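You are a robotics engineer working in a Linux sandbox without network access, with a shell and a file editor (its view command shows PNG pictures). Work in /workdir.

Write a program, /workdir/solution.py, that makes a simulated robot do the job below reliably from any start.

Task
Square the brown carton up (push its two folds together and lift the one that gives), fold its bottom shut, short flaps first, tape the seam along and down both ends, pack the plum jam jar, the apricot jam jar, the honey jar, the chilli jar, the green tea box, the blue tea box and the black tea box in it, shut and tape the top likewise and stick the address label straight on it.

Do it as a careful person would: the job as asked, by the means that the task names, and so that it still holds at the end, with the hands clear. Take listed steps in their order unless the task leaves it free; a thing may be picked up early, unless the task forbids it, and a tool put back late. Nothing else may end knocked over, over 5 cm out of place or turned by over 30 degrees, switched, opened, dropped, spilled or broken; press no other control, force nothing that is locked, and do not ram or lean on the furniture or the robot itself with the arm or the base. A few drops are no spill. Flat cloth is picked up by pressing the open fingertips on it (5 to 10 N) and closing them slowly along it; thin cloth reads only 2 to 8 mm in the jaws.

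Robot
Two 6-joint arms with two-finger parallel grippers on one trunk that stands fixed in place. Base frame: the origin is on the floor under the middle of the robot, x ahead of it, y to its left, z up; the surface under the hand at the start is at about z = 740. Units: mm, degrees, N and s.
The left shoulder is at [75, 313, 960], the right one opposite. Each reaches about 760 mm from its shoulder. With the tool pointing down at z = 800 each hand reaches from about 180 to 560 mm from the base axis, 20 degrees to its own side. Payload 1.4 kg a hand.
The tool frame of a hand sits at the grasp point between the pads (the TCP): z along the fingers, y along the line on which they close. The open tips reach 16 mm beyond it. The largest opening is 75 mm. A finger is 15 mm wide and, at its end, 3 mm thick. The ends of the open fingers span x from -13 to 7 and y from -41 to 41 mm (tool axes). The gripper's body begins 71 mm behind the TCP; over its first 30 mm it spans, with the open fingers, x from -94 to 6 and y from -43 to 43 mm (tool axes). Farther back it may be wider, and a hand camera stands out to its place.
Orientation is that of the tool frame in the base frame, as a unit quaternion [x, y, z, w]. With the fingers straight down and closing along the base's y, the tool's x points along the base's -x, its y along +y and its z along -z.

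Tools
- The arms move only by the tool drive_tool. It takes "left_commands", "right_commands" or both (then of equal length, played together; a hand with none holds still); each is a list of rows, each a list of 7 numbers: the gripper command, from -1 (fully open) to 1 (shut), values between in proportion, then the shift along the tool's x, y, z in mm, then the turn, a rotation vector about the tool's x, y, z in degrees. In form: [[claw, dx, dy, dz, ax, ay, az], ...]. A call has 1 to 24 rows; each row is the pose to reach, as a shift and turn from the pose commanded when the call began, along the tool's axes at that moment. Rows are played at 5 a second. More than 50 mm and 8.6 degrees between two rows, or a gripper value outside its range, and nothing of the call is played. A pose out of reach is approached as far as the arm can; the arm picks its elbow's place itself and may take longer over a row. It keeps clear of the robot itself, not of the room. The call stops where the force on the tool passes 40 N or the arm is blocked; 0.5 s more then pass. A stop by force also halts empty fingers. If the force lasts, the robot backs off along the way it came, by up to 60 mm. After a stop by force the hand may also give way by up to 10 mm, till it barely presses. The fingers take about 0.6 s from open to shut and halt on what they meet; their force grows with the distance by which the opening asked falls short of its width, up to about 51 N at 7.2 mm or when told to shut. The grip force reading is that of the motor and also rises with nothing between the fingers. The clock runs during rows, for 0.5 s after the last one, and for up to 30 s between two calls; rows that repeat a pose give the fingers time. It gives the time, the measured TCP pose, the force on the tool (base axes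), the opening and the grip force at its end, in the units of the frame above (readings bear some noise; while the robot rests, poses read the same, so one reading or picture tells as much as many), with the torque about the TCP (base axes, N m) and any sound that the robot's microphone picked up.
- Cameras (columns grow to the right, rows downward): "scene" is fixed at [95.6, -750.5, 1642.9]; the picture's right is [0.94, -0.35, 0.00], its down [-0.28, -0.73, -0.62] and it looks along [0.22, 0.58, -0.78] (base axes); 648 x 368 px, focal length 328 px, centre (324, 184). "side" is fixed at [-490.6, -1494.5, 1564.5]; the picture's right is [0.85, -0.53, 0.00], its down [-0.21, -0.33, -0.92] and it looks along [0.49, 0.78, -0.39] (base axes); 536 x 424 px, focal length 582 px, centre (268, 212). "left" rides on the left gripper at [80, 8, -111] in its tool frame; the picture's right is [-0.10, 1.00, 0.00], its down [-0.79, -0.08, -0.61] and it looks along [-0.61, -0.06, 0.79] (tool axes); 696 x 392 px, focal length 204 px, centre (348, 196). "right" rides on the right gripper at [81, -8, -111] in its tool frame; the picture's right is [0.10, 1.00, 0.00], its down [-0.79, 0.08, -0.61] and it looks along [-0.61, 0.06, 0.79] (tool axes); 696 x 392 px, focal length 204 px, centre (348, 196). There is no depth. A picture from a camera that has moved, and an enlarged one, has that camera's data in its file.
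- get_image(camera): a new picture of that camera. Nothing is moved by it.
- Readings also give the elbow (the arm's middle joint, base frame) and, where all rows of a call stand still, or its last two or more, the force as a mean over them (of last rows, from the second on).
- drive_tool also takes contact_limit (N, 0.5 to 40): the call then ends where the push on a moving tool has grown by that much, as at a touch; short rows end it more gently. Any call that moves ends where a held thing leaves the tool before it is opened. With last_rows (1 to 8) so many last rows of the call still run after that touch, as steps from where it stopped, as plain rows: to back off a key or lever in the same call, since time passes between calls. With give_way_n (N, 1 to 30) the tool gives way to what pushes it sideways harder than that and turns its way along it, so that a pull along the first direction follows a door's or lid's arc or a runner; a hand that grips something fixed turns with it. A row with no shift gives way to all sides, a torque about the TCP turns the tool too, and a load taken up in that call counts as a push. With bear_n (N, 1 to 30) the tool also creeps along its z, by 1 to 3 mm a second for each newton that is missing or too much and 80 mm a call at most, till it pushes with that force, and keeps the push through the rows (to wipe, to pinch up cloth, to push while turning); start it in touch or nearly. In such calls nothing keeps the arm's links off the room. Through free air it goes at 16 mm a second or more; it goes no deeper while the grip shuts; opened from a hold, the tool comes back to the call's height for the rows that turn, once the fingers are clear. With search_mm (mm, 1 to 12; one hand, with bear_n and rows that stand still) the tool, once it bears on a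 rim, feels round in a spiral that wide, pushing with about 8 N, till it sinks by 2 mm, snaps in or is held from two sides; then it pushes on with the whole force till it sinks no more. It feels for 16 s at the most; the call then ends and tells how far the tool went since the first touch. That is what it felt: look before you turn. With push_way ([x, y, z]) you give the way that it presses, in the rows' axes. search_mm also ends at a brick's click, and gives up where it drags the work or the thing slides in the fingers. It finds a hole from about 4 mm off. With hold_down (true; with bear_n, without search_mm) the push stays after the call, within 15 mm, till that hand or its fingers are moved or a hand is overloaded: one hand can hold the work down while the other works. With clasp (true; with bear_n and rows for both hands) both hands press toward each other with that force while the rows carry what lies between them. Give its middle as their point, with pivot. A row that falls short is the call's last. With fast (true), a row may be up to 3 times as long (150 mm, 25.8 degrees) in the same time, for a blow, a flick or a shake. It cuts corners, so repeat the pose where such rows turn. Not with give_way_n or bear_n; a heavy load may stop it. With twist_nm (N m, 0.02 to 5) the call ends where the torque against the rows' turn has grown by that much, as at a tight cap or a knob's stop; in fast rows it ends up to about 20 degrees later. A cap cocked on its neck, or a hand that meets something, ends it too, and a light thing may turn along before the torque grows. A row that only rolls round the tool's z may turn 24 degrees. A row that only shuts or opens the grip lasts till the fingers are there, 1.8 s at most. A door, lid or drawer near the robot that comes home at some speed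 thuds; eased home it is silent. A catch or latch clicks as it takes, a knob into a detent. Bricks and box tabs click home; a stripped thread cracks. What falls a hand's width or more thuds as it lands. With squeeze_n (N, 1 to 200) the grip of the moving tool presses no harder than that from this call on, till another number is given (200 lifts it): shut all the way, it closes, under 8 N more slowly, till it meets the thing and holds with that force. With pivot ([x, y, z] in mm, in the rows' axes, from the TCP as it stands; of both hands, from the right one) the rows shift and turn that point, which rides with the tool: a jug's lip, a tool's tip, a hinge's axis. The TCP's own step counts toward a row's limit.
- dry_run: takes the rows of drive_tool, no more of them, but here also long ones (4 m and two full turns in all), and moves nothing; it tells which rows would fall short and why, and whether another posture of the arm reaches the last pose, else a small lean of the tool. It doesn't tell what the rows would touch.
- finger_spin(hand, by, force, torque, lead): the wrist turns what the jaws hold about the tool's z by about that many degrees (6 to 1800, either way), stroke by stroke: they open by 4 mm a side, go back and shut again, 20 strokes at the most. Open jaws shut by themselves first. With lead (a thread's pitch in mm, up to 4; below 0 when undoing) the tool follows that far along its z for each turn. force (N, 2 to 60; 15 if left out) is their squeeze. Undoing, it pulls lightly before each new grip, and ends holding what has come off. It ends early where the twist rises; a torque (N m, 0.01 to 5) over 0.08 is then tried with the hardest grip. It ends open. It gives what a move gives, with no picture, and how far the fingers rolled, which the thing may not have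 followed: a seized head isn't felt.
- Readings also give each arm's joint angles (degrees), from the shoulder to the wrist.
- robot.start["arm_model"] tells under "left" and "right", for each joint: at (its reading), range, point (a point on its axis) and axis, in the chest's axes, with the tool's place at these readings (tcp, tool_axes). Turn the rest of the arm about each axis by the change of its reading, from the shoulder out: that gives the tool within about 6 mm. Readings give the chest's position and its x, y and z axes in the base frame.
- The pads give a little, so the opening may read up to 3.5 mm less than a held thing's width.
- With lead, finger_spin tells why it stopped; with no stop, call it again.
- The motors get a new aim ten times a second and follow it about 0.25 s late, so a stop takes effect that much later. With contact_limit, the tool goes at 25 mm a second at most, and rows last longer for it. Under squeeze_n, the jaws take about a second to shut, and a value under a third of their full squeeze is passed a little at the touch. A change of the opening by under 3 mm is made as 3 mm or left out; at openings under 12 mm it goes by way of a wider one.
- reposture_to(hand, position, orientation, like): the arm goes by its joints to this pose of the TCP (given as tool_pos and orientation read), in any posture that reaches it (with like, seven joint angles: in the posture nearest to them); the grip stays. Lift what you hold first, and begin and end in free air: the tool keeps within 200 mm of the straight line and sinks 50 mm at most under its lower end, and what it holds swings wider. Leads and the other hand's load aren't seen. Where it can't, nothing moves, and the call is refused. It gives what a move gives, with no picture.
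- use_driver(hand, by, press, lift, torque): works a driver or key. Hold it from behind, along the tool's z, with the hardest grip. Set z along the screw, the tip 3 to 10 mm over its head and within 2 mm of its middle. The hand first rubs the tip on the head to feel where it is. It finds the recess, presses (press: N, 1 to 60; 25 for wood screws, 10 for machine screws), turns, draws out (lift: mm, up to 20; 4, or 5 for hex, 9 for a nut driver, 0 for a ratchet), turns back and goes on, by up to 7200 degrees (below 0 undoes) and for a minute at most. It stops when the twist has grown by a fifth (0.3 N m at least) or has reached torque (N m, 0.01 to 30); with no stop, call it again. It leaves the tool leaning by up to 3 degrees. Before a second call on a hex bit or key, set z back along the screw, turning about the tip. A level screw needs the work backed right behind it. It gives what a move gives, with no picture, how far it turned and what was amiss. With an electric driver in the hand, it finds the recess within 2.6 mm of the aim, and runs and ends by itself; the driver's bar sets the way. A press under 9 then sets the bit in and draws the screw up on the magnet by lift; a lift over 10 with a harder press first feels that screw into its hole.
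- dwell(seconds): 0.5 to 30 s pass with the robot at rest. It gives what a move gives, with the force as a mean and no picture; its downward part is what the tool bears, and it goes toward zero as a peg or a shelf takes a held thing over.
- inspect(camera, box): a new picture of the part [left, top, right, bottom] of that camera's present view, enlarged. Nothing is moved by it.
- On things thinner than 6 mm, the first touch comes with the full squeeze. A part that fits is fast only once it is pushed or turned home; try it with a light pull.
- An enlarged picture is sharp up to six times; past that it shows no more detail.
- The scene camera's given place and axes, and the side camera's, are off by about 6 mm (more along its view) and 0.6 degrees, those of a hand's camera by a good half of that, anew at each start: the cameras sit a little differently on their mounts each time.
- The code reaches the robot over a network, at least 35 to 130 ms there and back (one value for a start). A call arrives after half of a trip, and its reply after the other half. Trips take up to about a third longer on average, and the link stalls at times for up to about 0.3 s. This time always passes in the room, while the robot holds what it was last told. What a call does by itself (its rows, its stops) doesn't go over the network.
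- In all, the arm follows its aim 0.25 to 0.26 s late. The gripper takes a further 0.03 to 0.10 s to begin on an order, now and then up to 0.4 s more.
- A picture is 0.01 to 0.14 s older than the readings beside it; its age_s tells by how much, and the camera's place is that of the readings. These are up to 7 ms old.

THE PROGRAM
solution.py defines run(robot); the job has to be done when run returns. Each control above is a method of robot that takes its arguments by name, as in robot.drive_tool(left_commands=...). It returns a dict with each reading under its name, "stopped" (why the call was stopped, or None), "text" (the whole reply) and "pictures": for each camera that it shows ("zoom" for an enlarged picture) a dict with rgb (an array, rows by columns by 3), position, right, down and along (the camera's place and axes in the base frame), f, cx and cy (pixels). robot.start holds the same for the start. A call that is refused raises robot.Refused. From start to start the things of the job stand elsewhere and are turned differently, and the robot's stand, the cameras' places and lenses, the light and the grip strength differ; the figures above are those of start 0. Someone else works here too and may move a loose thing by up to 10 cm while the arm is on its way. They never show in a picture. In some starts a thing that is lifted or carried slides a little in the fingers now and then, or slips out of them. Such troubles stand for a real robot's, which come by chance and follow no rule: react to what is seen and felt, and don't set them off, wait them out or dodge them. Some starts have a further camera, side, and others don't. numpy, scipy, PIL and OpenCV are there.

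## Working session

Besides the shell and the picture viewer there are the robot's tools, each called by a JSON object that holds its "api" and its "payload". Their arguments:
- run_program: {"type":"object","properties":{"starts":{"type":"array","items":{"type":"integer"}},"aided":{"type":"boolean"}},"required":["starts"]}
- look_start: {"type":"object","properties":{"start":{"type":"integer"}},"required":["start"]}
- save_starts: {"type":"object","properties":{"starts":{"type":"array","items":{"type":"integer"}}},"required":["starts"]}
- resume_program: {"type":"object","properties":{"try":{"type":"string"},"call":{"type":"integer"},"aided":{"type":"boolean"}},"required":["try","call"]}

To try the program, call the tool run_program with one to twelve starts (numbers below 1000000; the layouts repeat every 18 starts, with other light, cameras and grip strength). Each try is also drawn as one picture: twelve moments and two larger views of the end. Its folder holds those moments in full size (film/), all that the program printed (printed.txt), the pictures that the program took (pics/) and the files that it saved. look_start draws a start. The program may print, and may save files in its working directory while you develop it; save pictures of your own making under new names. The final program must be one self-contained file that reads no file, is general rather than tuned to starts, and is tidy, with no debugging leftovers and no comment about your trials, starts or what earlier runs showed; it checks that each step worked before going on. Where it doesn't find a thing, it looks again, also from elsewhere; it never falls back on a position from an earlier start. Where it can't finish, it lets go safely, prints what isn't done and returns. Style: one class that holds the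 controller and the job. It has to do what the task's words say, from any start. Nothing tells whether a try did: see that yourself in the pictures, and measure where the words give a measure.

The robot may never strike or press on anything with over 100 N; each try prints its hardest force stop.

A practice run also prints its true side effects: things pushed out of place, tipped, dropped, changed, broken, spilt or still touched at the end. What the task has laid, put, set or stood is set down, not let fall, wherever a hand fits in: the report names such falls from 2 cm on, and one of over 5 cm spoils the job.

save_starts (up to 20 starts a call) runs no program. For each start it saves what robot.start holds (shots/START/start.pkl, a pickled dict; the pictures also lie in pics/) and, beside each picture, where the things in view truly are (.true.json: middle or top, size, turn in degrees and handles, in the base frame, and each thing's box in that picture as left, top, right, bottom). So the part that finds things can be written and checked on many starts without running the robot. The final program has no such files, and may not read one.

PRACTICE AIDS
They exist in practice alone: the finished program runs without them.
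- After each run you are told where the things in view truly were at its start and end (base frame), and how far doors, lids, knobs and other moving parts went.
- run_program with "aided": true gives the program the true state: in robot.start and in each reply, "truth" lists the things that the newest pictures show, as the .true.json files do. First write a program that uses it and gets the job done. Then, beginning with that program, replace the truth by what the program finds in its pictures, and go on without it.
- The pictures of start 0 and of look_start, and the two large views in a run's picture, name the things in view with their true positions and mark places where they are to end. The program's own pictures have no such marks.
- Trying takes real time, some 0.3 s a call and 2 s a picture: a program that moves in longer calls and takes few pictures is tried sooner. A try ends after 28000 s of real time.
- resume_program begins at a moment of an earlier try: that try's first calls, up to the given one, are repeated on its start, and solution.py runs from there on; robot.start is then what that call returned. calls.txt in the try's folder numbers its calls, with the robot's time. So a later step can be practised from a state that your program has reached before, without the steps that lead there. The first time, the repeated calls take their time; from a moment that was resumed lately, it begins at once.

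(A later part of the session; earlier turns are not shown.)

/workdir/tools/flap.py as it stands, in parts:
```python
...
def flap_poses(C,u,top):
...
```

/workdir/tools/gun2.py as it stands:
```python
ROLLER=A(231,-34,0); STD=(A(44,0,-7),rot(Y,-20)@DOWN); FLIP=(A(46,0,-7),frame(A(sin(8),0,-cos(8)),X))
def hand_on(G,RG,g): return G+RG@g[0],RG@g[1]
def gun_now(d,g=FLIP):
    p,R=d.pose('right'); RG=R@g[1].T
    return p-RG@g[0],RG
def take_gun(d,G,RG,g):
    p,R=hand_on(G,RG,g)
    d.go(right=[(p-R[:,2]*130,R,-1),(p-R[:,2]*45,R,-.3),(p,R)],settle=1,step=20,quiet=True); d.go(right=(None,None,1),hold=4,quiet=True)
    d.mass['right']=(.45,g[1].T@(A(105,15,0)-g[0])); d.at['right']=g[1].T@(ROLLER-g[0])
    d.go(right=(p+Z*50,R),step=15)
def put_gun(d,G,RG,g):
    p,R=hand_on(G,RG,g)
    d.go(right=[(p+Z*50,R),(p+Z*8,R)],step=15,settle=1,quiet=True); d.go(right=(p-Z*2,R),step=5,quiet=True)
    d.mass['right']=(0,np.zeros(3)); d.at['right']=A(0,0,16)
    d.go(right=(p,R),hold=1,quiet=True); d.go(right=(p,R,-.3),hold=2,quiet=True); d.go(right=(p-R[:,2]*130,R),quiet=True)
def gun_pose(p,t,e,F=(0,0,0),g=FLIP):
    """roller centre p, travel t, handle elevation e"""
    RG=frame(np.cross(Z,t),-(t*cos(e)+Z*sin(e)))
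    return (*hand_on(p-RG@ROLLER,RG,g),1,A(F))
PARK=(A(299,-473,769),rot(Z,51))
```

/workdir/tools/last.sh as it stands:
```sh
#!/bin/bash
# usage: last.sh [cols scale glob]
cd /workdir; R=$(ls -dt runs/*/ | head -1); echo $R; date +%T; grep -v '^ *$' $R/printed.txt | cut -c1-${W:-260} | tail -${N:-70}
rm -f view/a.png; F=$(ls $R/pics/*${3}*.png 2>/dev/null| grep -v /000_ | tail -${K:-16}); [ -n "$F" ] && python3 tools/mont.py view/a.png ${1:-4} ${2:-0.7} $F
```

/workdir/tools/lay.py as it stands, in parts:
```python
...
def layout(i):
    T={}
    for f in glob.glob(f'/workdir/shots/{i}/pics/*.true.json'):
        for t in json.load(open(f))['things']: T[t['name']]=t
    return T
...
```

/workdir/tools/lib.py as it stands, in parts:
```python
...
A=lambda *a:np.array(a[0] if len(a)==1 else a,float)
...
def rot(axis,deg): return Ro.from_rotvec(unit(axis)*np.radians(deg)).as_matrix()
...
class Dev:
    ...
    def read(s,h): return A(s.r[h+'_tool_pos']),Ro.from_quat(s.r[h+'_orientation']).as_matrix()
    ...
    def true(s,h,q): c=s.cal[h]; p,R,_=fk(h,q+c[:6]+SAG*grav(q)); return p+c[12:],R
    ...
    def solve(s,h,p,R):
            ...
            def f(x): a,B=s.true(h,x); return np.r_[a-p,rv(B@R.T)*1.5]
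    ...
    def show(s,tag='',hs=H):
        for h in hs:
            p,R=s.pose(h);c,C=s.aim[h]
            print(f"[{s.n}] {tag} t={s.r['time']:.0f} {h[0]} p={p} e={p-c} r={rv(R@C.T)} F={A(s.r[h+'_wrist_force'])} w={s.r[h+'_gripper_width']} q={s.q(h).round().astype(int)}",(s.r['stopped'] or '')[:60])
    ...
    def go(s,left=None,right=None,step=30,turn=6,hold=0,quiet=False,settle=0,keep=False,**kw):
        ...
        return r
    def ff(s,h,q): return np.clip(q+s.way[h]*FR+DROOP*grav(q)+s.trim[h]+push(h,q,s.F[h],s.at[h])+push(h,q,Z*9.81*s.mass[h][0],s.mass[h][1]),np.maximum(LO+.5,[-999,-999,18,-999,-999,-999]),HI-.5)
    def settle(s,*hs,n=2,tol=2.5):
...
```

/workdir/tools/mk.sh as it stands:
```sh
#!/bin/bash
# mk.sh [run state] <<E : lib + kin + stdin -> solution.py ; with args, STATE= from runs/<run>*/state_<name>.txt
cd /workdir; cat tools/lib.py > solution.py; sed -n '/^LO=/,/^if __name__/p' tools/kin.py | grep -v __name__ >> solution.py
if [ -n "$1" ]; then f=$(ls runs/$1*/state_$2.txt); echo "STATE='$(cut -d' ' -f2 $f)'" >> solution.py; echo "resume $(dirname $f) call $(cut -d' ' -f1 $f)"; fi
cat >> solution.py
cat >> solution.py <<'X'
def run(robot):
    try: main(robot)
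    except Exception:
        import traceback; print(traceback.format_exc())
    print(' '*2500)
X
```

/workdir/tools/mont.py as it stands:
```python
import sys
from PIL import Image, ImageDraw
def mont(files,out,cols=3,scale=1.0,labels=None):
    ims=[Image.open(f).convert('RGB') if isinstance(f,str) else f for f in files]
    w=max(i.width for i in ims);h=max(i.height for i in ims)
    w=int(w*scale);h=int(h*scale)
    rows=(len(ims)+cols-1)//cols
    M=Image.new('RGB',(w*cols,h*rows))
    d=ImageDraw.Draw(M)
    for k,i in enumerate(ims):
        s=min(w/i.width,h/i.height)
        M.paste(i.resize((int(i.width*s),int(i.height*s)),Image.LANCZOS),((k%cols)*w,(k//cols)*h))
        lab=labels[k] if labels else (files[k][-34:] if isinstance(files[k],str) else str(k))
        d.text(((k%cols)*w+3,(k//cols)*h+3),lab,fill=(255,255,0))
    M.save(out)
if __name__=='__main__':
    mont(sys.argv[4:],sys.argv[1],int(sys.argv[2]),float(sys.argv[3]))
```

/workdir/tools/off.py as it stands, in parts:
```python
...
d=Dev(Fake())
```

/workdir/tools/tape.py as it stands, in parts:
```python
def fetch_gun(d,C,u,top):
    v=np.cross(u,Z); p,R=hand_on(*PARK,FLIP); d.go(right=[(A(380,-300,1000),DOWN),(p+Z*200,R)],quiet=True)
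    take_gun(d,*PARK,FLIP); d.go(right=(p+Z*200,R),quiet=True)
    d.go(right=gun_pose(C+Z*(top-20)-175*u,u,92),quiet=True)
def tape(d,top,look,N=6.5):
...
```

```bash
cd /workdir; W=190 K=8 tools/last.sh 4 .6; cat tools/flap.py
```

```text
runs/045_start15/
11:46:56
!! out of reach right [ 573.9 -212.2 1006.1] [  9.  53.  22.  81.  76. -46.] [ -4.  -0.  -3.   3. -14.  -2.]
[105] go t=228 r p=[ 327.9 -438.4  810.2] e=[-0.1 -1.2 -1.8] r=[-0.6  0.3 -0.3] F=[-0.9 -0.1 -6.1] w=21.8 q=[-38  19 125  36  83  87] 
!! out of reach right [ 366.5 -402.1  979.2] [-30.  16.  90.  86.  79. 112.] [-0.  0. -1. -1. -3. -1.]
  ## 107 right hand out of reach, approached as far as the arm can: row 18 (row 18: joint 4, 5, 6 at its end (1 is at the shoulder); short by 7.0 mm and 6.0 degrees)
  ## 108 right hand out of reach, approached as far as the arm can: row 1 (row 1: joint 4, 5, 6 at its end (1 is at the shoulder); short by 8.0 mm and 7.0 degrees)
  ## 109 right hand out of reach, approached as far as the arm can: row 2 (row 2: joint 4, 5, 6 at its end (1 is at the shoulder); short by 19.0 mm and 3.0 degrees)
  ## 110 right hand out of reach, approached as far as the arm can: row 1 (row 1: joint 4, 5, 6 at its end (1 is at the shoulder); short by 19.0 mm and 8.0 degrees)
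  ## 111 right hand out of reach, approached as far as the arm can: row 1 (row 1: joint 4, 5, 6 at its end (1 is at the shoulder); short by 26.0 mm and 6.0 degrees)
  ## 112 right hand out of reach, approached as far as the arm can: row 1 (row 1: joint 4, 5, 6 at its end (1 is at the shoulder); short by 21.0 mm and 7.0 degrees)
  ## 113 right hand out of reach, approached as far as the arm can: row 1 (row 1: joint 4, 5, 6 at its end (1 is at the shoulder); short by 12.0 mm and 5.0 degrees)
wall [-345.2  -98.3  116.6]
  ## 114 right hand out of reach, approached as far as the arm can: row 1 (row 1: joint 4, 5, 6 at its end (1 is at the shoulder); short by 11.0 mm and 4.0 degrees)
-5 [-345.1  -98.3  116.4]
0 [-342.   -99.1  106.6]
5 [-339.  -100.    98.3]
10 [-335.9 -101.1   89.4]
15 [-332.4 -103.2   86.9]
20 [-329.  -104.3   85.6]
25 [-325.1 -106.8   88. ]
30 [-328.5 -106.8   83.2]
35 [-328.3 -107.6   81.3]
  ## 123 right hand out of reach, approached as far as the arm can: row 2 (row 2: joint 4, 5 at its end (1 is at the shoulder); short by 3.0 mm and 2.0 degrees)
down [-319.1 -108.4  111.5]
down    bb=90 bt=1 bw=91 fb=90 ft=1 lb=90 lt=1 lw=89 rb=90 rt=0 rw=88 [[384.0, -130.0, 876.0], -34.0, 90]
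  ## 125 right hand out of reach, approached as far as the arm can: row 9 (row 9: joint 5 at its end (1 is at the shoulder); short by 9.0 mm and 1.0 degrees)
half [-350.  -106.7   62.8]
[127] go t=258 l p=[446.9  20.7 915.3] e=[-10.2   2.1 -28.5] r=[ 4.   2.8 -0.4] F=[-1.  -1.9 10.8] w=0.0 q=[24 42 68 53 50  6] 
anchor    bb=90 bt=1 bw=91 fb=53 ft=1 lb=106 lt=1 lw=89 rb=90 rt=0 rw=88 [[432.0, -73.0, 876.0], -51.0, 90]
  ## 129 right hand out of reach, approached as far as the arm can: row 12 (row 12: joint 4, 5 at its end (1 is at the shoulder); short by 8.0 mm and 2.0 degrees)
  ## 129 the right forearm leant on something, up to 27 N
  ## 130 right hand out of reach, approached as far as the arm can: row 3 (row 3: joint 4, 5 at its end (1 is at the shoulder); short by 10.0 mm and 2.0 degrees)
  ## 130 the right forearm leant on something, up to 32 N
end [-374.5 -104.2  103. ]
  ## 131 right hand out of reach, approached as far as the arm can: row 1 (row 1: joint 4, 5 at its end (1 is at the shoulder); short by 7.0 mm and 2.0 degrees)
  ## 131 the right forearm leant on something, up to 35 N
round [-366.4 -104.5  111.4]
  ## 132 right hand out of reach, approached as far as the arm can: row 2 (row 2: joint 4, 5 at its end (1 is at the shoulder); short by 8.0 mm and 3.0 degrees)
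  ## 132 the right forearm leant on something, up to 50 N
  ## 132 hardest press of base, trunk or arm so far: 40 N
  ## 132 stops so far: 1
  ## 132 stopped in row 2 (right hand): the arm was blocked (forearm on something outside); the commanded pose is now the measured one
[132] STOP t=264 l p=[445.9  18.  919.5] e=[-11.2  -0.6 -24.4] r=[ 2.9  3.  -0.6] F=[0.3 1.  2.6] w=0.0 q=[24 42 68 52 49  6] stopped in row 2 (right hand): the arm was blocked (forearm 
[132] STOP t=264 r p=[ 539.1 -328.1  913.2] e=[0. 0. 0.] r=[0. 0. 0.] F=[ 0.2 -1.7 -3.5] w=21.8 q=[-23  66  65  87   8  86] stopped in row 2 (right hand): the arm was blocked (forearm 
Traceback (most recent call last):
  File "solution.py", line 335, in run
    try: main(robot)
         ~~~~^^^^^^^
  File "solution.py", line 332, in main
    tape(d,187,look)
    ~~~~^^^^^^^^^^^^
  File "solution.py", line 322, in tape
    d.go(right=[G(131,-10,42,-N*u),G(131,-10,42,-N*u),G(131,-50,40,-N*u)],step=8,hold=1,quiet=True); print('wall',at()); look('wall'); d.mark('wall')
    ~~~~^^^^^^^^^^^^^^^^^^^^^^^^^^^^^^^^^^^^^^^^^^^^^^^^^^^^^^^^^^^^^^^^^^^^^^^^^^^^^^^^^^^^^^^^^^^
  File "solution.py", line 96, in go
    r=s.send(rows,**kw)
  File "solution.py", line 78, in send
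    if r['stopped']: s.show('STOP'); raise RuntimeError(r['stopped'])
                                     ^^^^^^^^^^^^^^^^^^^^^^^^^^^^^^^^
RuntimeError: stopped in row 2 (right hand): the arm was blocked (forearm on something outside); the commanded pose is now the measured one
def standing(d):
    t=d.truth['brown carton inside']; a=np.radians(t['yaw']+90); v=A(np.cos(a),np.sin(a),0); u=np.cross(Z,v)
    k=d.truth['brown carton right wall']['now']
    return A(*t['top'][:2],740)-85*cos(k)*u,u,v
def on_flap(Hh,n,a,r,R,F=0,off=0,w=0):
    """fingertips on the outside of the flap hinged at Hh with outward normal n"""
    f=Z*cos(a)-n*sin(a); m=n*cos(a)+Z*sin(a)
    K=A([[x,y,16] for x in(-6,7) for y in(-3-w/2,3+w/2)])@R.T
    return Hh+f*r+m*(1.75+off)-R[:,2]*16+m*((R[:,2]*16)@m-(K@m).min()),R,1-w/37.5,-m*F
def flap_poses(C,u,top):
    v=np.cross(u,Z); P=lambda a,b,c:C+a*u+b*v+(top+c)*Z
    RS=lambda l:frame(-Z*cos(l)+u*sin(l),u); RH=frame(-Z*cos(40)-u*sin(40),u)
    f=dict(P=P)
    f['sl']=lambda a,F=0,off=0:on_flap(P(118.3,0,-3.5),u,a,60,RH,F,off,70)
    f['sr']=lambda a,F=0,off=0:on_flap(P(-118.3,0,-3.5),-u,a,60,RS(np.interp(a,[30,100],[28,12])),F,off,70)
    RW=rot(u,-20)@frame(-Z,-v); RK=frame(-Z*cos(58)-u*sin(58),u)
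    f['keep']=lambda a,F=0,off=0:on_flap(P(118.3,0,-3.5),u,a,56,RK,F,off,50)
    def wedge(a,F=0,z=0,g=-1):
        r=np.interp(a,[65,93],[70,78])
        return tip(P(-118.3+r*sin(a)+40+np.interp(a,[65,93],[0,5]),16,-1.7+r*cos(a)+z),RW,g,-F*Z)
    f['wedge']=wedge
    def pinch(s,a,g,back=0,F=0):
        T=rot(u,-s*a); R=T@frame(-Z*cos(73)-u*sin(73),u)
        return P(0,85*s,0)+T@(103*u+64*Z)-R[:,2]*back,R,g,-F*Z
    f['pinch']=pinch
    f['near']=lambda a,F=0,z=0:(tip(P(-50,-85+60*sin(a),1.7+60*cos(a)+z),RW)[0],RW,-1,-F*(Z*sin(a)-v*cos(a)))
    RF=frame(-Z*cos(48)-u*sin(48),u)
    f['far']=lambda a,F=0,z=0,s=60,w=45:(tip(P(s,85-62*sin(a)+1.7*cos(a)-w/2,1.7+62*cos(a)+z),RF)[0],RF,1-w/37.5,-F*(Z*sin(a)+v*cos(a)))
    return f
def up(w,dz,du=0): return (w[0]+Z*dz+du,w[1],w[2])
def flaps(d,top,look):
    C,u,v=standing(d); f=flap_poses(C,u,top); now=lambda n:d.truth[f'brown carton {n} {"bottom" if top>150 else "top"} flap']['now']
    d.go(left=[up(f['sl'](-15,0,25),70),f['sl'](-15,0,15)],right=[up(f['sr'](-15,0,15),70),f['sr'](-15,0,10)],hold=1,quiet=True)
    for S in(np.linspace(0,48,5),np.linspace(60,112,5)):
        d.go(left=[f['sl'](a,min(a/10,4.5)) for a in S],right=[f['sr'](a,min(a/10,4.5)) for a in S],step=15,hold=1); look('short')
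        assert now('left')>25
    dwell(d,18)
    S=(100,85,70,55); d.go(left=[f['sl'](a,0,6) for a in S]+[up(f['sl'](55,0,6),75,u*40)],right=[f['sr'](a,0,6) for a in S]+[up(f['sr'](55,0,6),40)],quiet=True); look('rest'); d.mark('short')
def longs(d,top,look,goal=None):
    C,u,v=standing(d); f=flap_poses(C,u,top); now=lambda n:d.truth[f'brown carton {n} {"bottom" if top>150 else "top"} flap']['now']
    d.go(right=f['wedge'](65,0,25),left=f['keep'](65,0,15),quiet=True)
    d.go(left=[f['keep'](a,F) for a,F in((70,0),(80,4),(100,4.5))],step=10,hold=1,quiet=True); d.settle('right')
    d.go(right=[f['wedge'](a,F) for a,F in((65,0),(75,3),(85,3.5),(93,3.5))],step=8,hold=1); look('wedge')
    d.go(left=[f['keep'](92,1),f['keep'](85,0,8),up(f['keep'](85,0,8),40,u*70)],right=[(*f['wedge'](91,5.5)[:3],-5.5*Z+u*1)]*3,step=15); look('wedged')
    for s,n in((-1,'front'),(1,'back')):
        pinch=lambda *a:f['pinch'](s,*a)
        d.go(left=pinch(0,-.6,60),settle=1,quiet=True)
        d.go(left=pinch(0,-.6),step=15,quiet=True); d.go(left=pinch(0,1),hold=3,quiet=True)
        d.go(left=[pinch(a,1,0,4) for a in(0,15,30,42)],step=10,turn=4,hold=1); look(n); assert now(n)>25
        if s<0:
            d.go(right=[f['wedge'](93,0,0,.3),f['wedge'](93,0,0,1),f['wedge'](93,0,70,1)],quiet=True)
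            if goal:
                y0=np.degrees(np.arctan2(v[1],v[0])); S=[flap_poses(C+(goal[0]-C)*t,rot(Z,y0+(goal[1]-y0)*t)@Y,top) for t in np.linspace(0,1,7)[1:]]
                d.go(left=[g['pinch'](s,42,1,0,2) for g in S],right=[g['wedge'](93,0,70,1) for g in S],step=12,turn=3,hold=2); look('swung')
                C=goal[0]; u=rot(Z,goal[1])@Y; v=np.cross(u,Z); f=S[-1]
        d.go(left=[pinch(a,1,0,4) for a in(55,65,72)],step=10,turn=4,hold=1,quiet=True)
        if s<0:
            d.go(right=f['near'](72,0,30),settle=1,quiet=True); d.go(right=[f['near'](72),f['near'](72,6)],step=10,hold=1)
            d.go(left=pinch(70,.6),hold=2,quiet=True); d.go(left=[pinch(66,.6,25),pinch(60,.6,60)],quiet=True); look('taken')
            d.go(right=[f['near'](80,7),f['near'](90,11)],step=8,hold=1); look('near')
        else:
            dwell(d,10)
            d.go(left=[pinch(a,1,0,2) for a in(60,45)],step=10,turn=5,quiet=True); d.go(left=pinch(42,.3),hold=2,quiet=True); d.go(left=pinch(42,.3,60),quiet=True); look('rest')
    d.go(left=[up(f['far'](38,0,35),0,u*70+v*6),up(f['far'](38,0,35),0,v*6)],settle=1,quiet=True)
    d.go(left=[f['far'](a,F) for a,F in((38,0),(45,6),(60,7),(75,8),(86,9),(90,18))],step=8,hold=1); look('far')
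    d.go(right=[f['near'](90),f['near'](90,0,30),up(f['near'](90,0,60),0,-u*150)],quiet=True); look('held'); d.mark('folded')
```

View /workdir/view/a.png

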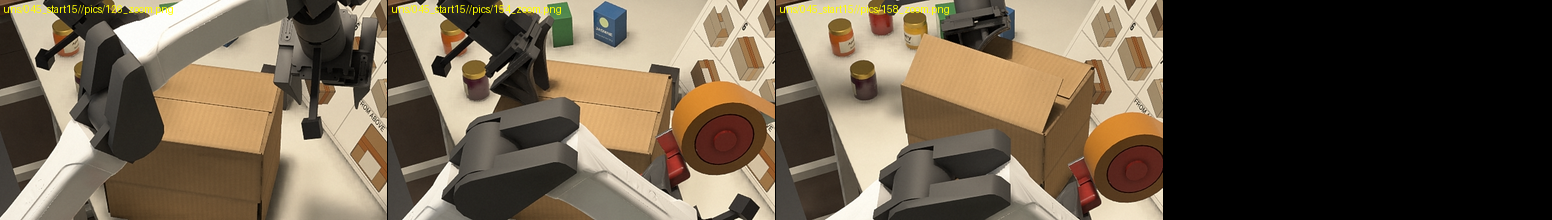

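```bash
cd /workdir; cat tools/off.py; cat /tmp/m.py; cat /tmp/s5.py; cat /tmp/c4.py; cat tools/sq.py tools/turn.py
```

```text
import sys,pickle; sys.path.insert(0,'/workdir')
from solution import *
class Fake: start=pickle.load(open('/workdir/shots/15/start.pkl','rb'))
d=Dev(Fake())
def main(robot):
    d=Dev(robot,state=STATE)
    def look(tag=''): d.zoom('scene',A(430,-60,900),480); print(tag,end=''); d.angles()
    C,u,v=standing(d); assert d.truth['brown carton front bottom flap']['now']>70
    fetch_gun(d,C,u,187); d.mark('gun')
    tape(d,187,look)
    d.go(left=(C+Z*200+u*200,frame(-Z*cos(20)-u*sin(20),u),-1),quiet=True); d.pic('left'); look()
exec(open('/workdir/tools/off.py').read())
def marg(h,w):
    q,m=ik(h,*w[:2]); lo=LO.copy(); lo[2]=25
    return min(m,(q-lo).min())
top=187
for yaw in(45,52,60):
  for Cx,Cy in((410,-40),(410,-80),(410,-120),(450,-40),(450,-80),(450,-120)):
    C=A(Cx,Cy,740);u=rot(Z,yaw)@Y;v=np.cross(u,Z); f=flap_poses(C,u,top); P=f['P']
    def pin(s,a,phi):
        T=rot(u,-s*a); return P(0,85*s,0)+T@(103*u+64*Z),T@frame(-Z*cos(phi)-u*sin(phi),u)
    o=[]
    for phi in(73,60,45): o.append(f"phi{phi}: n={min(marg('left',pin(-1,a,phi)) for a in(45,60,72)):.0f} f={min(marg('left',pin(1,a,phi)) for a in(0,30,55,72)):.0f}")
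    print(yaw,Cx,Cy,*o,'near=%.0f far=%.0f'%(min(marg('right',f['near'](a,0,z)) for a,z in((72,30),(90,0))),min(marg('left',f['far'](a,0,z)) for a,z in((38,35),(90,0)))),
      'gun=%.0f'%min(marg('right',gun_pose(P(a,0,z),u,e)) for a,z,e in((-160,-50,94),(-120,15,93),(-20,13,80),(110,13,42),(132,-55,40),(175,-70,60))))
exec(open('/tmp/c3.py').read().split("for a,z,e,L in")[0].replace('exec(open(\'/tmp/c.py\').read().split("chk(\'pre\'")[0].replace("A(411,-52,740)","A(418,-43,740)").replace("rot(Z,17)","rot(Z,18)"))','exec(open(\'/tmp/c.py\').read().split("chk(\'pre\'")[0].replace("A(411,-52,740)","A(430,-70,740)").replace("rot(Z,17)","rot(Z,54)"))'))
n=unit(v*cos(30)+u*sin(30))
for ro in(60,30,0,-30):
  RA=frame(-Z*cos(45)-n*sin(45),n*cos(ro)+np.cross(Z,n)*sin(ro)); L=tip(P(20,62,1.7),RA); print(ro,d.solve('left',*L[:2]).round(),clearance(d,'left',L,0,b,('tip',))[:40])
  for a,z,e in((-15,13,84),(30,13,72),(60,13,62),(108,13,45),(131,-50,40),(180,50,62),(60,50,80)):
    R=gun_pose(P(a,0,z),u,e); print('   ',apart(d,L,R,0,22),gl(L,R),end='')
  print()
def square(d):
    robot=d.robot; O,u,v=carton_frame(d)
    P=lambda a,b,c:O+a*u+b*v+c*Z
    RL=rot(v,-20)@frame(-Z,-v); RR=rot(v,12)@rot(u,-25)@frame(-Z,-v)
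    def look(tag,z=0):
        d.zoom('scene',P(-100,0,80),650) if z else d.pic('scene'); print(tag,end=''); d.angles()
    d.go(left=tip(P(135,-25,150),RL),right=tip(P(-300,-35,150),RR),quiet=True)
    d.go(left=tip(P(128,-25,15),RL),right=tip(P(-300,-35,20),RR),settle=1,quiet=True)
    d.go(left=tip(P(128,-25,-6),RL),right=tip(P(-300,-35,3),RR),step=5,quiet=True)
    L=lambda F:tip(P(122,-25,-6),RL,1,-F*u)
    d.go(left=L(5),right=tip(P(-292,-35,3),RR,1,5*u),step=6,quiet=True)
    def arc(a,F,R=RR):
        Q=A(-120-170*cos(a),-35,170*sin(a)+1); w=unit((120-Q[0])*u-(Q[2]-4)*Z)
        return tip(P(*Q),R,1,F*w)
    d.go(left=L(7),right=arc(7,7),step=8); 
    d.go(left=L(26),right=arc(7,26),step=8,hold=3); look('ramp')
    S=[(12,24),(18,18),(25,13),(35,9),(45,7),(60,5),(75,4),(90,4)]
    d.go(left=[L(F) for a,F in S[:3]],right=[arc(a,F) for a,F in S[:3]],step=10); look('25',1)
    RR=rot(v,20)@rot(u,-25)@frame(-Z,-v)
    d.go(left=[L(F) for a,F in S[3:]],right=[arc(a,F,RR) for a,F in S[3:]],step=14); look('90',1)
    assert d.truth['brown carton']['tilt']<6
    R2=rot(v,-60)@frame(-Z,-v)
    d.go(left=tip(P(122,-15,15),rot(v,-30)@frame(-Z,-v)),step=8,quiet=True)
    d.go(left=[tip(P(60,-15,12),rot(v,-35)@frame(-Z,-v)),tip(P(-5,-15,8),R2)],right=[tip(P(-185,-20,160),RR),tip(P(-245,-20,160),RR)],step=10);look('lean',1)
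    arc=lambda a,u0=-240,r=160:tip(P(u0-r*cos(a),-20,r*sin(a)),RR)
    d.go(right=[arc(a) for a in range(90,146,5)],step=12); look('top',1); dwell(d,30)
    d.go(right=[arc(a) for a in range(140,69,-10)],step=20,quiet=True); look('rest',1)
    d.go(left=[tip(P(40,-15,30),R2),tip(P(60,-15,230),RL)],right=[tip(P(-330,-20,200),RR)]*2,quiet=True)
    look('clear'); d.mark('sq'); return True
def tube(C,u,b): T=rot(u,b); return A(C),T@np.column_stack([u,np.cross(u,Z),Z])
def clasp(h,Q,u,pitch,gap=0,F=0,half=120,lean=42,roll=0):
    s=1 if h=='left' else -1; v=np.cross(u,Z)
    dd=v*cos(pitch)-Z*sin(pitch); z=-s*u*sin(lean)+dd*cos(lean)
    R=frame(z,-v*sin(pitch)-Z*cos(pitch))@rot(Z,roll)
    return Q+s*u*(half+gap+2)-R@A(0,0,16),R,1,-s*u*F
def turn(d,Q0,u0,Q1,u1,lift,half=120,F=6,p0=35,p1=100,look=lambda:0):
    both=lambda *L:{h:[clasp(h,*a,half=half) for a in L] for h in H}
    d.go(**both((Q0+Z*150,u0,60,60)),quiet=True)
    d.go(**both((Q0+Z*20,u0,p0,25),(Q0,u0,p0,20)),hold=2,settle=1)
    d.go(**both((Q0,u0,p0,0),(Q0,u0,p0,0,F)),step=8,hold=2); look()
    L=[]
    for t in np.linspace(0,1,9):
        Q=Q0+(Q1-Q0)*t; Q[2]=lift(90*t)+15
        L.append((Q,unit(u0+(u1-u0)*t),p0+(p1-p0)*t,0,F))
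    for k in(L[:1],L[1:3],L[3:5],L[5:7],L[7:]): d.go(**both(*k),step=15,turn=4,hold=1); look()
    d.go(**both((Q1-Z*5,u1,p1,0,F)),step=5,hold=1); look()
    d.go(**both((Q1,u1,p1,0,0),(Q1,u1,p1,25,0)),step=10,quiet=True)
    d.go(**both((Q1+Z*50,u1,70,80,0)),quiet=True)
```

```bash
cd /workdir; cat > /tmp/s6.py <<'E'
exec(open('/workdir/tools/off.py').read())
top=187
C=A(433,-58,740);u=rot(Z,56)@Y;v=np.cross(u,Z); f=flap_poses(C,u,top); P=f['P']
p,R=hand_on(*PARK,FLIP); print(d.solve('right',p+Z*200,R).round(),d.solve('right',p+Z*100,R).round())
for a,z,e in((-175,-20,92),(-150,-50,94),(-130,-10,94),(-120,15,93),(-20,13,80),(60,14,62),(110,13,42),(132,-55,40),(131,-50,58),(180,-55,58),(180,50,62),(60,50,80),(-170,50,90)):
    w=gun_pose(P(a,0,z),u,e); print(a,z,e,w[0].round(),d.solve('right',*w[:2]).round())
E
python3 /tmp/s6.py; sed -n 1,200p runs/045_start15/calls.txt | tail -36 | cut -c1-150 | head -12
```

```text
[-39.   6. 104.  71.  83.  86.] [-39.  13. 120.  48.  83.  86.]
-175 -20 92 [ 616. -173. 1091.] [ -0.  30.  77.  -2.  35. -14.]
-150 -50 94 [ 600. -162. 1059.] [  1.  28.  88. -10.  35. -11.]
-130 -10 94 [ 584. -151. 1099.] [  3.  23.  86.  -4.  37. -11.]
-120 15 93 [ 573. -144. 1125.] [  4.  20.  84.   0.  38. -11.]
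-20 13 80 [ 455.  -64. 1128.] [ 21.  -5. 112.  -7.  57. -19.]
60 14 62 [ 340.   13. 1120.] [ 50. -17. 126. -11.  88. -32.]
110 13 42 [ 251.   73. 1089.] [ 77. -12. 133. -25. 117. -49.]
132 -55 40 [ 228.   89. 1017.] [ 82.  -0. 142. -45. 122. -51.]
131 -50 58 [ 271.   60. 1052.] [ 69. -12. 139. -29. 107. -34.]
180 -55 58 [ 230.   87. 1047.] [ 79.  -8. 137. -31. 117. -32.]
180 50 62 [ 241.   80. 1156.] [ 76. -15. 116.  -3. 113. -29.]
60 50 80 [ 388.  -19. 1165.] [ 34. -13. 111.   1.  70. -17.]
-170 50 90 [ 606. -166. 1162.] [  1.  28.  63.  13.  36. -15.]
97 209.9 s inspect
98 213.3 s drive_tool
99 213.4 s inspect
100 218.8 s drive_tool
101 221.0 s drive_tool
102 223.9 s drive_tool
103 224.9 s drive_tool
104 226.4 s drive_tool
105 227.8 s drive_tool
106 229.3 s drive_tool
107 233.6 s drive_tool
108 234.4 s drive_tool
```

```bash
cd /workdir; python3 - <<'E'
s=open('tools/lib.py').read()
s=s.replace("""    def ff(s,h,q):""","""    def move(s,step=30,turn=6,**W):
        out={}
        Q={h:(s.solve(h,*s.aim[h]),s.solve(h,*w[:2])) for h,w in W.items()}
        n=int(max(abs(b-a).max() for a,b in Q.values())/5)+1
        for h,(a,b) in Q.items(): out[h]=[(*s.true(h,a+(b-a)*t),*W[h][2:3]) for t in np.linspace(0,1,n+1)[1:]]
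        return s.go(**out,step=step,turn=turn,quiet=True)
    def ff(s,h,q):""")
s=s.replace("""            if r['stopped']: s.show('STOP'); raise RuntimeError(r['stopped'])""","""            if r['stopped']: s.show('STOP'); raise RuntimeError(r['stopped'])
            if 'out of reach' in r['text'] or 'would meet' in r['text']: s.show('REACH'); raise RuntimeError('reach')""")
open('tools/lib.py','w').write(s)
s=open('tools/tape.py').read()
s=s.replace("""    take_gun(d,*PARK,FLIP); d.go(right=(p+Z*200,R),quiet=True)
    d.go(right=gun_pose(C+Z*(top-20)-175*u,u,92),quiet=True)""","""    take_gun(d,*PARK,FLIP); d.go(right=(p+Z*200,R),step=20,quiet=True)
    d.move(right=gun_pose(C+Z*(top+20)-220*u,u,85),step=20); d.go(right=gun_pose(C+Z*(top-20)-175*u,u,92),step=20,quiet=True)""")
open('tools/tape.py','w').write(s)
E
cat tools/flap.py tools/gun2.py tools/tape.py /tmp/m.py | tools/mk.sh 044 folded
cat > /tmp/s6.py <<'E'
exec(open('/workdir/tools/off.py').read())
top=187
C=A(433,-58,740);u=rot(Z,56)@Y;v=np.cross(u,Z); f=flap_poses(C,u,top); P=f['P']
p,R=hand_on(*PARK,FLIP); a=d.solve('right',p+Z*200,R); b=d.solve('right',*gun_pose(C+Z*(top+20)-220*u,u,85)[:2])
for t in np.linspace(0,1,9):
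    p,R=d.true('right',a+(b-a)*t); RG=R@FLIP[1].T; G=p-RG@FLIP[0]
    print((a+(b-a)*t).round(),p.round(),(G+RG@ROLLER).round(),(G+RG@A(126,28,0)).round(),(G+RG@A(-65,0,0)).round())
print(d.truth.keys())
E
python3 /tmp/s6.py; python3 -c "
import sys; sys.path.insert(0,'tools'); from lay import *; print(layout(15))" | cut -c1-600
```

```text
resume runs/044_start15 call 99
[-39.   6. 104.  71.  83.  86.] [ 328. -437.  962.] [ 471. -315.  969.] [ 357. -357.  969.] [ 258. -524.  969.]
[-34.  10.  99.  63.  77.  73.] [ 382. -427.  977.] [ 476. -265. 1002.] [ 383. -342.  982.] [ 342. -530.  977.]
[-29.  13.  93.  56.  71.  60.] [ 433. -409.  994.] [ 464. -225. 1018.] [ 406. -328.  990.] [ 427. -520.  999.]
[-25.  16.  88.  48.  65.  46.] [ 479. -385. 1013.] [ 447. -200. 1016.] [ 431. -318.  991.] [ 506. -491. 1032.]
[-20.  20.  83.  41.  59.  33.] [ 521. -356. 1033.] [ 437. -191.  999.] [ 463. -310.  991.] [ 571. -446. 1074.]
[-15.  23.  77.  33.  53.  20.] [ 558. -321. 1054.] [ 447. -194.  973.] [ 505. -299.  992.] [ 617. -387. 1122.]
[-10.  27.  72.  25.  47.   6.] [ 591. -281. 1078.] [ 482. -200.  948.] [ 555. -282. 1001.] [ 641. -320. 1170.]
[-6. 30. 67. 18. 41. -7.] [ 617. -236. 1105.] [ 541. -198.  937.] [ 609. -253. 1022.] [ 641. -251. 1212.]
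[ -1.  34.  61.  10.  35. -21.] [ 634. -185. 1134.] [ 615. -181.  947.] [ 659. -210. 1057.] [ 622. -186. 1245.]
dict_keys([])
{'brown carton': {'name': 'brown carton', 'centre': [463.0, 70.0, 742.0], 'size': [240.0, 101.0, 4.0], 'yaw': -90.0, 'tilt': 0, 'foot_top_z': [740.0, 743.0], 'box': [227, 180, 320, 217]}, 'plum jam jar': {'name': 'plum jam jar', 'centre': [343.0, 237.0, 771.0], 'size': [46.0, 46.0, 62.0], 'yaw': -158.0, 'tilt': 0, 'foot_top_z': [740.0, 802.0], 'box': [303, 132, 334, 170]}, 'brown carton inside': {'name': 'brown carton inside', 'top': [418.0, 70.0, 828.0], 'size': [228.0, 158.0], 'yaw': -90.0}, 'apricot jam jar': {'name': 'apricot jam jar', 'centre': [340.0, 377.0, 771.0], 'size': [46.0, 46.0, 
```

```bash
cd /workdir; sed -i 's/d.move(right=gun_pose(C+Z\*(top+20)-220\*u,u,85),step=20)/d.move(right=gun_pose(C+Z*(top+70)-200*u,u,85),step=20)/' tools/tape.py; cat tools/flap.py tools/gun2.py tools/tape.py /tmp/m.py | tools/mk.sh 044 folded; sed -i 's/top+20)-220/top+70)-200/' /tmp/s6.py; python3 /tmp/s6.py
```

```text
resume runs/044_start15 call 99
[-39.   6. 104.  71.  83.  86.] [ 328. -437.  962.] [ 471. -315.  969.] [ 357. -357.  969.] [ 258. -524.  969.]
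[-34.   9.  97.  65.  77.  73.] [ 382. -426.  983.] [ 476. -264. 1007.] [ 383. -341.  988.] [ 343. -530.  984.]
[-29.  13.  91.  58.  71.  60.] [ 432. -407. 1006.] [ 463. -223. 1029.] [ 406. -327. 1001.] [ 427. -518. 1011.]
[-24.  16.  84.  52.  65.  46.] [ 478. -382. 1031.] [ 445. -197. 1033.] [ 430. -315. 1009.] [ 505. -488. 1050.]
[-19.  19.  78.  46.  59.  33.] [ 518. -351. 1057.] [ 434. -186. 1022.] [ 460. -305. 1015.] [ 569. -440. 1099.]
[-14.  22.  71.  39.  53.  20.] [ 554. -314. 1085.] [ 442. -187. 1003.] [ 500. -292. 1023.] [ 613. -380. 1153.]
[-9. 26. 65. 33. 48.  7.] [ 583. -272. 1115.] [ 474. -191.  985.] [ 547. -273. 1038.] [ 633. -311. 1207.]
[-5. 29. 58. 27. 42. -7.] [ 605. -225. 1148.] [ 529. -189.  980.] [ 597. -243. 1066.] [ 629. -240. 1256.]
[  0.  32.  52.  21.  36. -20.] [ 617. -174. 1184.] [ 599. -170.  997.] [ 642. -199. 1107.] [ 605. -174. 1295.]
dict_keys([])
```

{"api": "resume_program", "payload": {"try": "runs/044_start15", "call": 99, "aided": true}}

```text
start 15: the program ran to its end; ended at 301 s after 44 calls; force stops 0; side effects: parcel gun is still touched; picture: runs/046_start15/film.png
truly, at the start (base frame, mm): brown carton middle [463.0, 70.0, 742.0], turned -90.0 degrees; plum jam jar middle [343.0, 237.0, 771.0], turned -158.0 degrees; brown carton inside top [418.0, 70.0, 828.0], turned -90.0 degrees; apricot jam jar middle [340.0, 377.0, 771.0], turned 73.0 degrees; honey jar middle [478.0, 342.0, 771.0], turned -95.0 degrees; chilli jar middle [429.0, 412.0, 771.0], turned 163.0 degrees; green tea box middle [541.0, 331.0, 774.0], turned 80.0 degrees; blue tea box middle [631.0, 294.0, 774.0], turned 121.0 degrees; black tea box middle [644.0, 83.0, 774.0], turned -38.0 degrees; address label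 middle [513.0, -455.0, 815.0], turned -90.0 degrees; brown carton back bottom flap middle [369.0, -100.0, 752.0], turned to 0.0 degrees (shut 90.0, open 0.0); brown carton front bottom flap middle [369.0, 70.0, 742.0], turned to 0.0 degrees (shut 90.0, open 0.0); brown carton right bottom flap middle [373.0, -135.0, 745.0], turned to -0.0 degrees (shut 90.0, open 0.0); brown carton left bottom flap middle [373.0, 105.0, 749.0], turned to 0.0 degrees (shut 90.0, open 0.0); brown carton back wall middle [463.0, -100.0, 752.0], turned to 178.0 degrees (shut 90.0, open 0.0); brown carton right wall middle [463.0, -135.0, 745.0], turned to 2.0 degrees (shut 90.0, open 0.0)
truly, at the end (base frame, mm): brown carton middle [393.0, -133.0, 876.0], turned -31.0 degrees; plum jam jar middle [343.0, 237.0, 771.0], turned -158.0 degrees; brown carton inside top [438.0, -59.0, 921.0], turned -31.0 degrees; apricot jam jar middle [340.0, 377.0, 771.0], turned 73.0 degrees; honey jar middle [478.0, 342.0, 771.0], turned -95.0 degrees; chilli jar middle [429.0, 412.0, 771.0], turned 163.0 degrees; green tea box middle [541.0, 331.0, 774.0], turned 80.0 degrees; blue tea box middle [631.0, 294.0, 774.0], turned 121.0 degrees; black tea box middle [644.0, 83.0, 774.0], turned -38.0 degrees; address label middle [513.0, -455.0, 815.0], turned -90.0 degrees; red tape gun middle [619.0, -182.0, 1115.0], turned 70.0 degrees; brown carton left wall middle [335.0, 4.0, 876.0], turned to 88.7 degrees (shut 90.0, open 0.0); brown carton left bottom flap middle [372.0, -20.0, 923.0], turned to 90.0 degrees (shut 90.0, open 0.0); brown carton left top flap middle [336.0, 3.0, 787.0], turned to 1.0 degrees (shut 90.0, open 0.0); brown carton front bottom flap middle [415.0, -96.0, 927.0], turned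 to 90.2 degrees (shut 90.0, open 0.0); brown carton back bottom flap middle [464.0, -24.0, 927.0], turned to 90.2 degrees (shut 90.0, open 0.0)
truly, parts that move: brown carton back bottom flap turns from 90 (shut) to 0 (open) degrees: 0 at the start, 0 to 90.3 on the way, 90.2 at the end; brown carton front bottom flap turns from 90 (shut) to 0 (open) degrees: 0 at the start, 0 to 90.3 on the way, 90.2 at the end; brown carton right bottom flap turns from 90 (shut) to 0 (open) degrees: -0 at the start, -0 to 90 on the way, 90 at the end; brown carton left bottom flap turns from 90 (shut) to 0 (open) degrees: 0 at the start, 0 to 90 on the way, 90 at the end; brown carton back wall turns from 90 (shut) to 0 (open) degrees: 178 at the start, 91.3 to 178 on the way, 91.3 at the end; brown carton right wall turns from 90 (shut) to 0 (open) degrees: 2 at the start, 2 to 2 on the way, 2 at the end; brown carton left wall turns from 90 (shut) to 0 (open) degrees: 88.5 at the start, 88.5 to 88.7 on the way, 88.7 at the end; brown carton left top flap turns from 90 (shut) to 0 (open) degrees: 1 at the start, 1 to 1 on the way, 1 at the end
```

```bash
cd /workdir; W=190 K=8 tools/last.sh 4 .6
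```

```text
runs/046_start15/
11:51:23
!! out of reach right [ 573.9 -212.2 1006.1] [  9.  53.  22.  81.  76. -46.] [ -4.  -0.  -3.   3. -14.  -2.]
[105] go t=228 r p=[ 328.8 -437.9  810.9] e=[ 0.8 -0.6 -1.1] r=[-0.6  0.1 -0.1] F=[-0.9 -0.2 -6.1] w=21.8 q=[-38  19 125  36  83  87] 
  ## 113 heard: rip
wall [-126.2    0.4  -18.4]
-5 [-129.5    1.1   -9.2]
0 [-129.5    1.1   -6.5]
5 [-129.5    1.    -0.6]
10 [-129.4    0.8    3.8]
15 [-127.4    0.6   12.4]
20 [-121.7    1.2   18.7]
25 [-112.8   -0.1   22.5]
  ## 121 heard: rip
down [-109.1    3.1   20.1]
down    bb=90 bt=1 bw=91 fb=90 ft=1 lb=90 lt=1 lw=89 rb=90 rt=0 rw=88 [[385.0, -128.0, 876.0], -33.0, 90]
  ## 123 heard: rip, rip
half [-32.3   5.   19. ]
[125] go t=269 l p=[456.6  21.5 934.4] e=[-0.5  2.9 -9.5] r=[1.5 0.7 0.5] F=[ 1.2  1.  15.8] w=0.0 q=[23 41 67 52 49  7] 
anchor    bb=90 bt=1 bw=91 fb=90 ft=1 lb=90 lt=1 lw=89 rb=90 rt=0 rw=88 [[385.0, -129.0, 876.0], -33.0, 90]
  ## 127 heard: rip, rip, rip, rip
  ## 128 heard: rip
end [107.1   1.4  17. ]
  ## 129 heard: rip
round [143.9   4.5 -11.7]
  ## 130 heard: rip, rip
wall [138.2   5.7 -50.2]
wall    bb=90 bt=1 bw=91 fb=90 ft=1 lb=90 lt=1 lw=89 rb=90 rt=0 rw=88 [[386.0, -130.0, 876.0], -33.0, 90]
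  ## 132 heard: snap
tilt [136.3   9.3 -41.8]
140 [146.1   5.5 -53.2]
150 [152.    2.  -54.9]
165 [166.4   0.1 -57.2]
180 [182.1   2.1 -54. ]
off    bb=90 bt=1 bw=91 fb=90 ft=1 lb=90 lt=1 lw=89 rb=90 rt=0 rw=88 [[393.0, -133.0, 876.0], -31.0, 90]
    bb=90 bt=1 bw=91 fb=90 ft=1 lb=90 lt=1 lw=89 rb=90 rt=0 rw=88 [[393.0, -133.0, 876.0], -31.0, 90]
```

View /workdir/view/a.png

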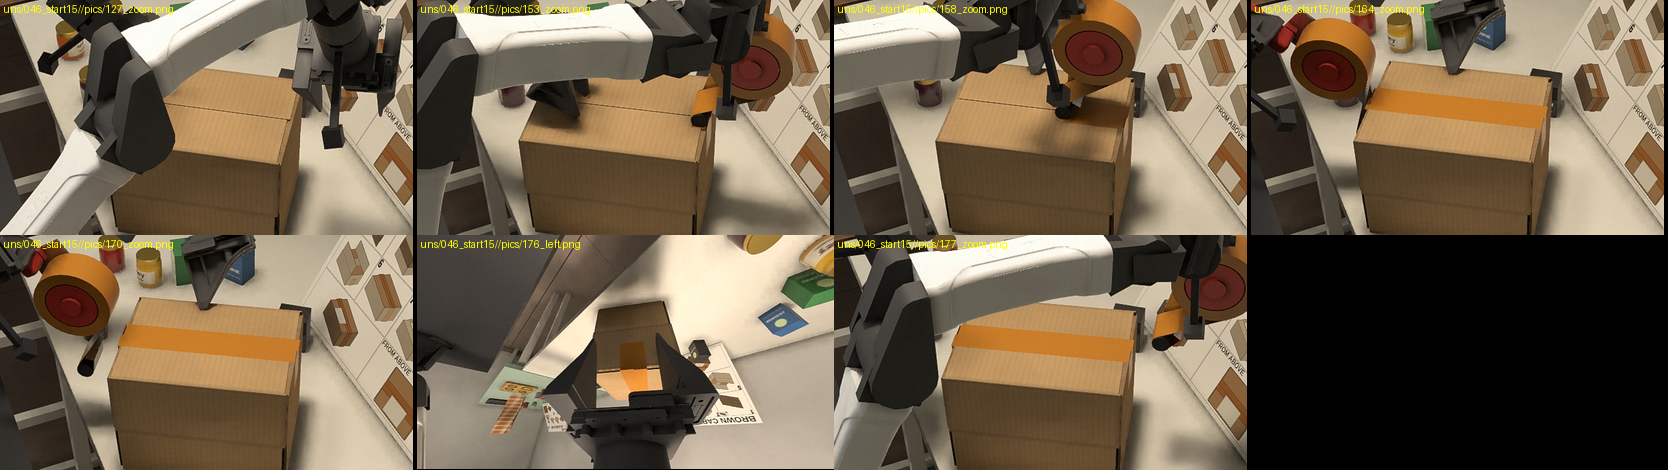

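```bash
cd /workdir; python3 - <<'E'
from PIL import Image
a=Image.open('runs/046_start15/pics/176_left.png').crop((270,90,470,290)).resize((600,600),Image.LANCZOS)
b=Image.open('runs/046_start15/pics/177_zoom.png'); print(b.size)
b=b.crop((400,100,696,392)).resize((600,600),Image.LANCZOS)
c=Image.new('RGB',(1200,600)); c.paste(a,(0,0)); c.paste(b,(600,0)); c.save('view/a.png')
E
ls runs/046_start15 runs/046_start15/film; cat runs/046_start15/state_taped.txt | cut -d' ' -f1
```

```text
(648, 368)
runs/046_start15:
calls.txt
film
film.png
pics
printed.txt
solution.py
state_gun.txt
state_taped.txt
state_wall.txt

runs/046_start15/film:
00_213s.png
01_225s.png
02_225s.png
03_240s.png
04_253s.png
05_253s.png
06_266s.png
07_266s.png
08_283s.png
09_299s.png
10_299s.png
11_301s.png
140
```

View /workdir/view/a.png

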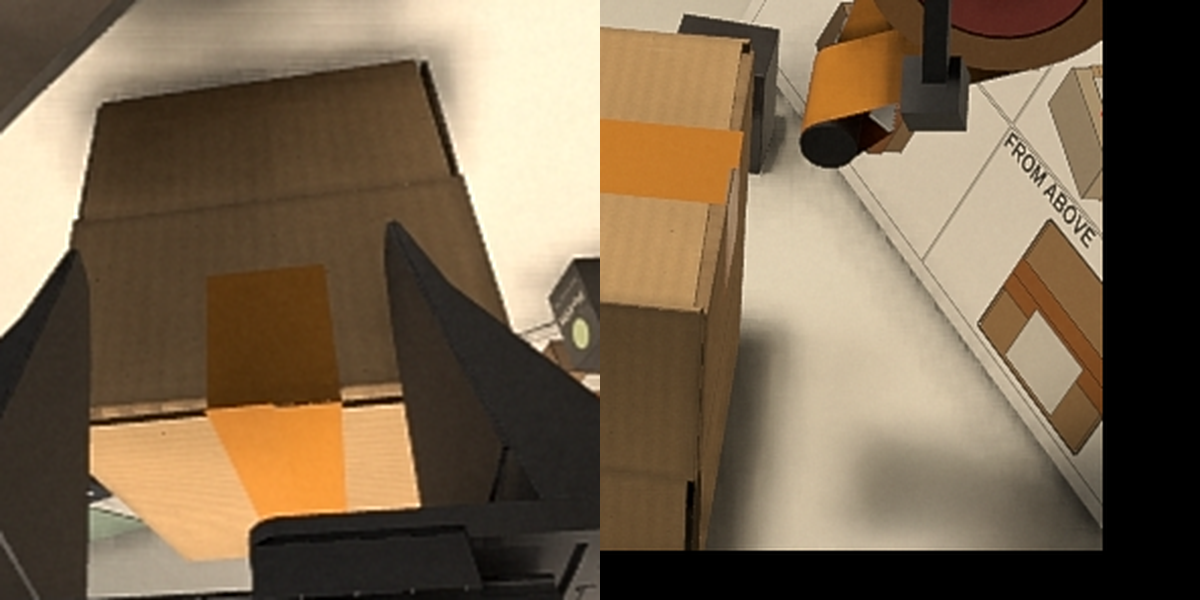

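```bash
cd /workdir; python3 - <<'E'
from PIL import Image
a=Image.open('runs/046_start15/film.png'); print(a.size)
w,h=a.size
a.crop((0,int(h*.55),w,h)).resize((1300,int(1300*h*.45/w))).save('view/a.png')
E
```

```text
(1280, 1000)
```

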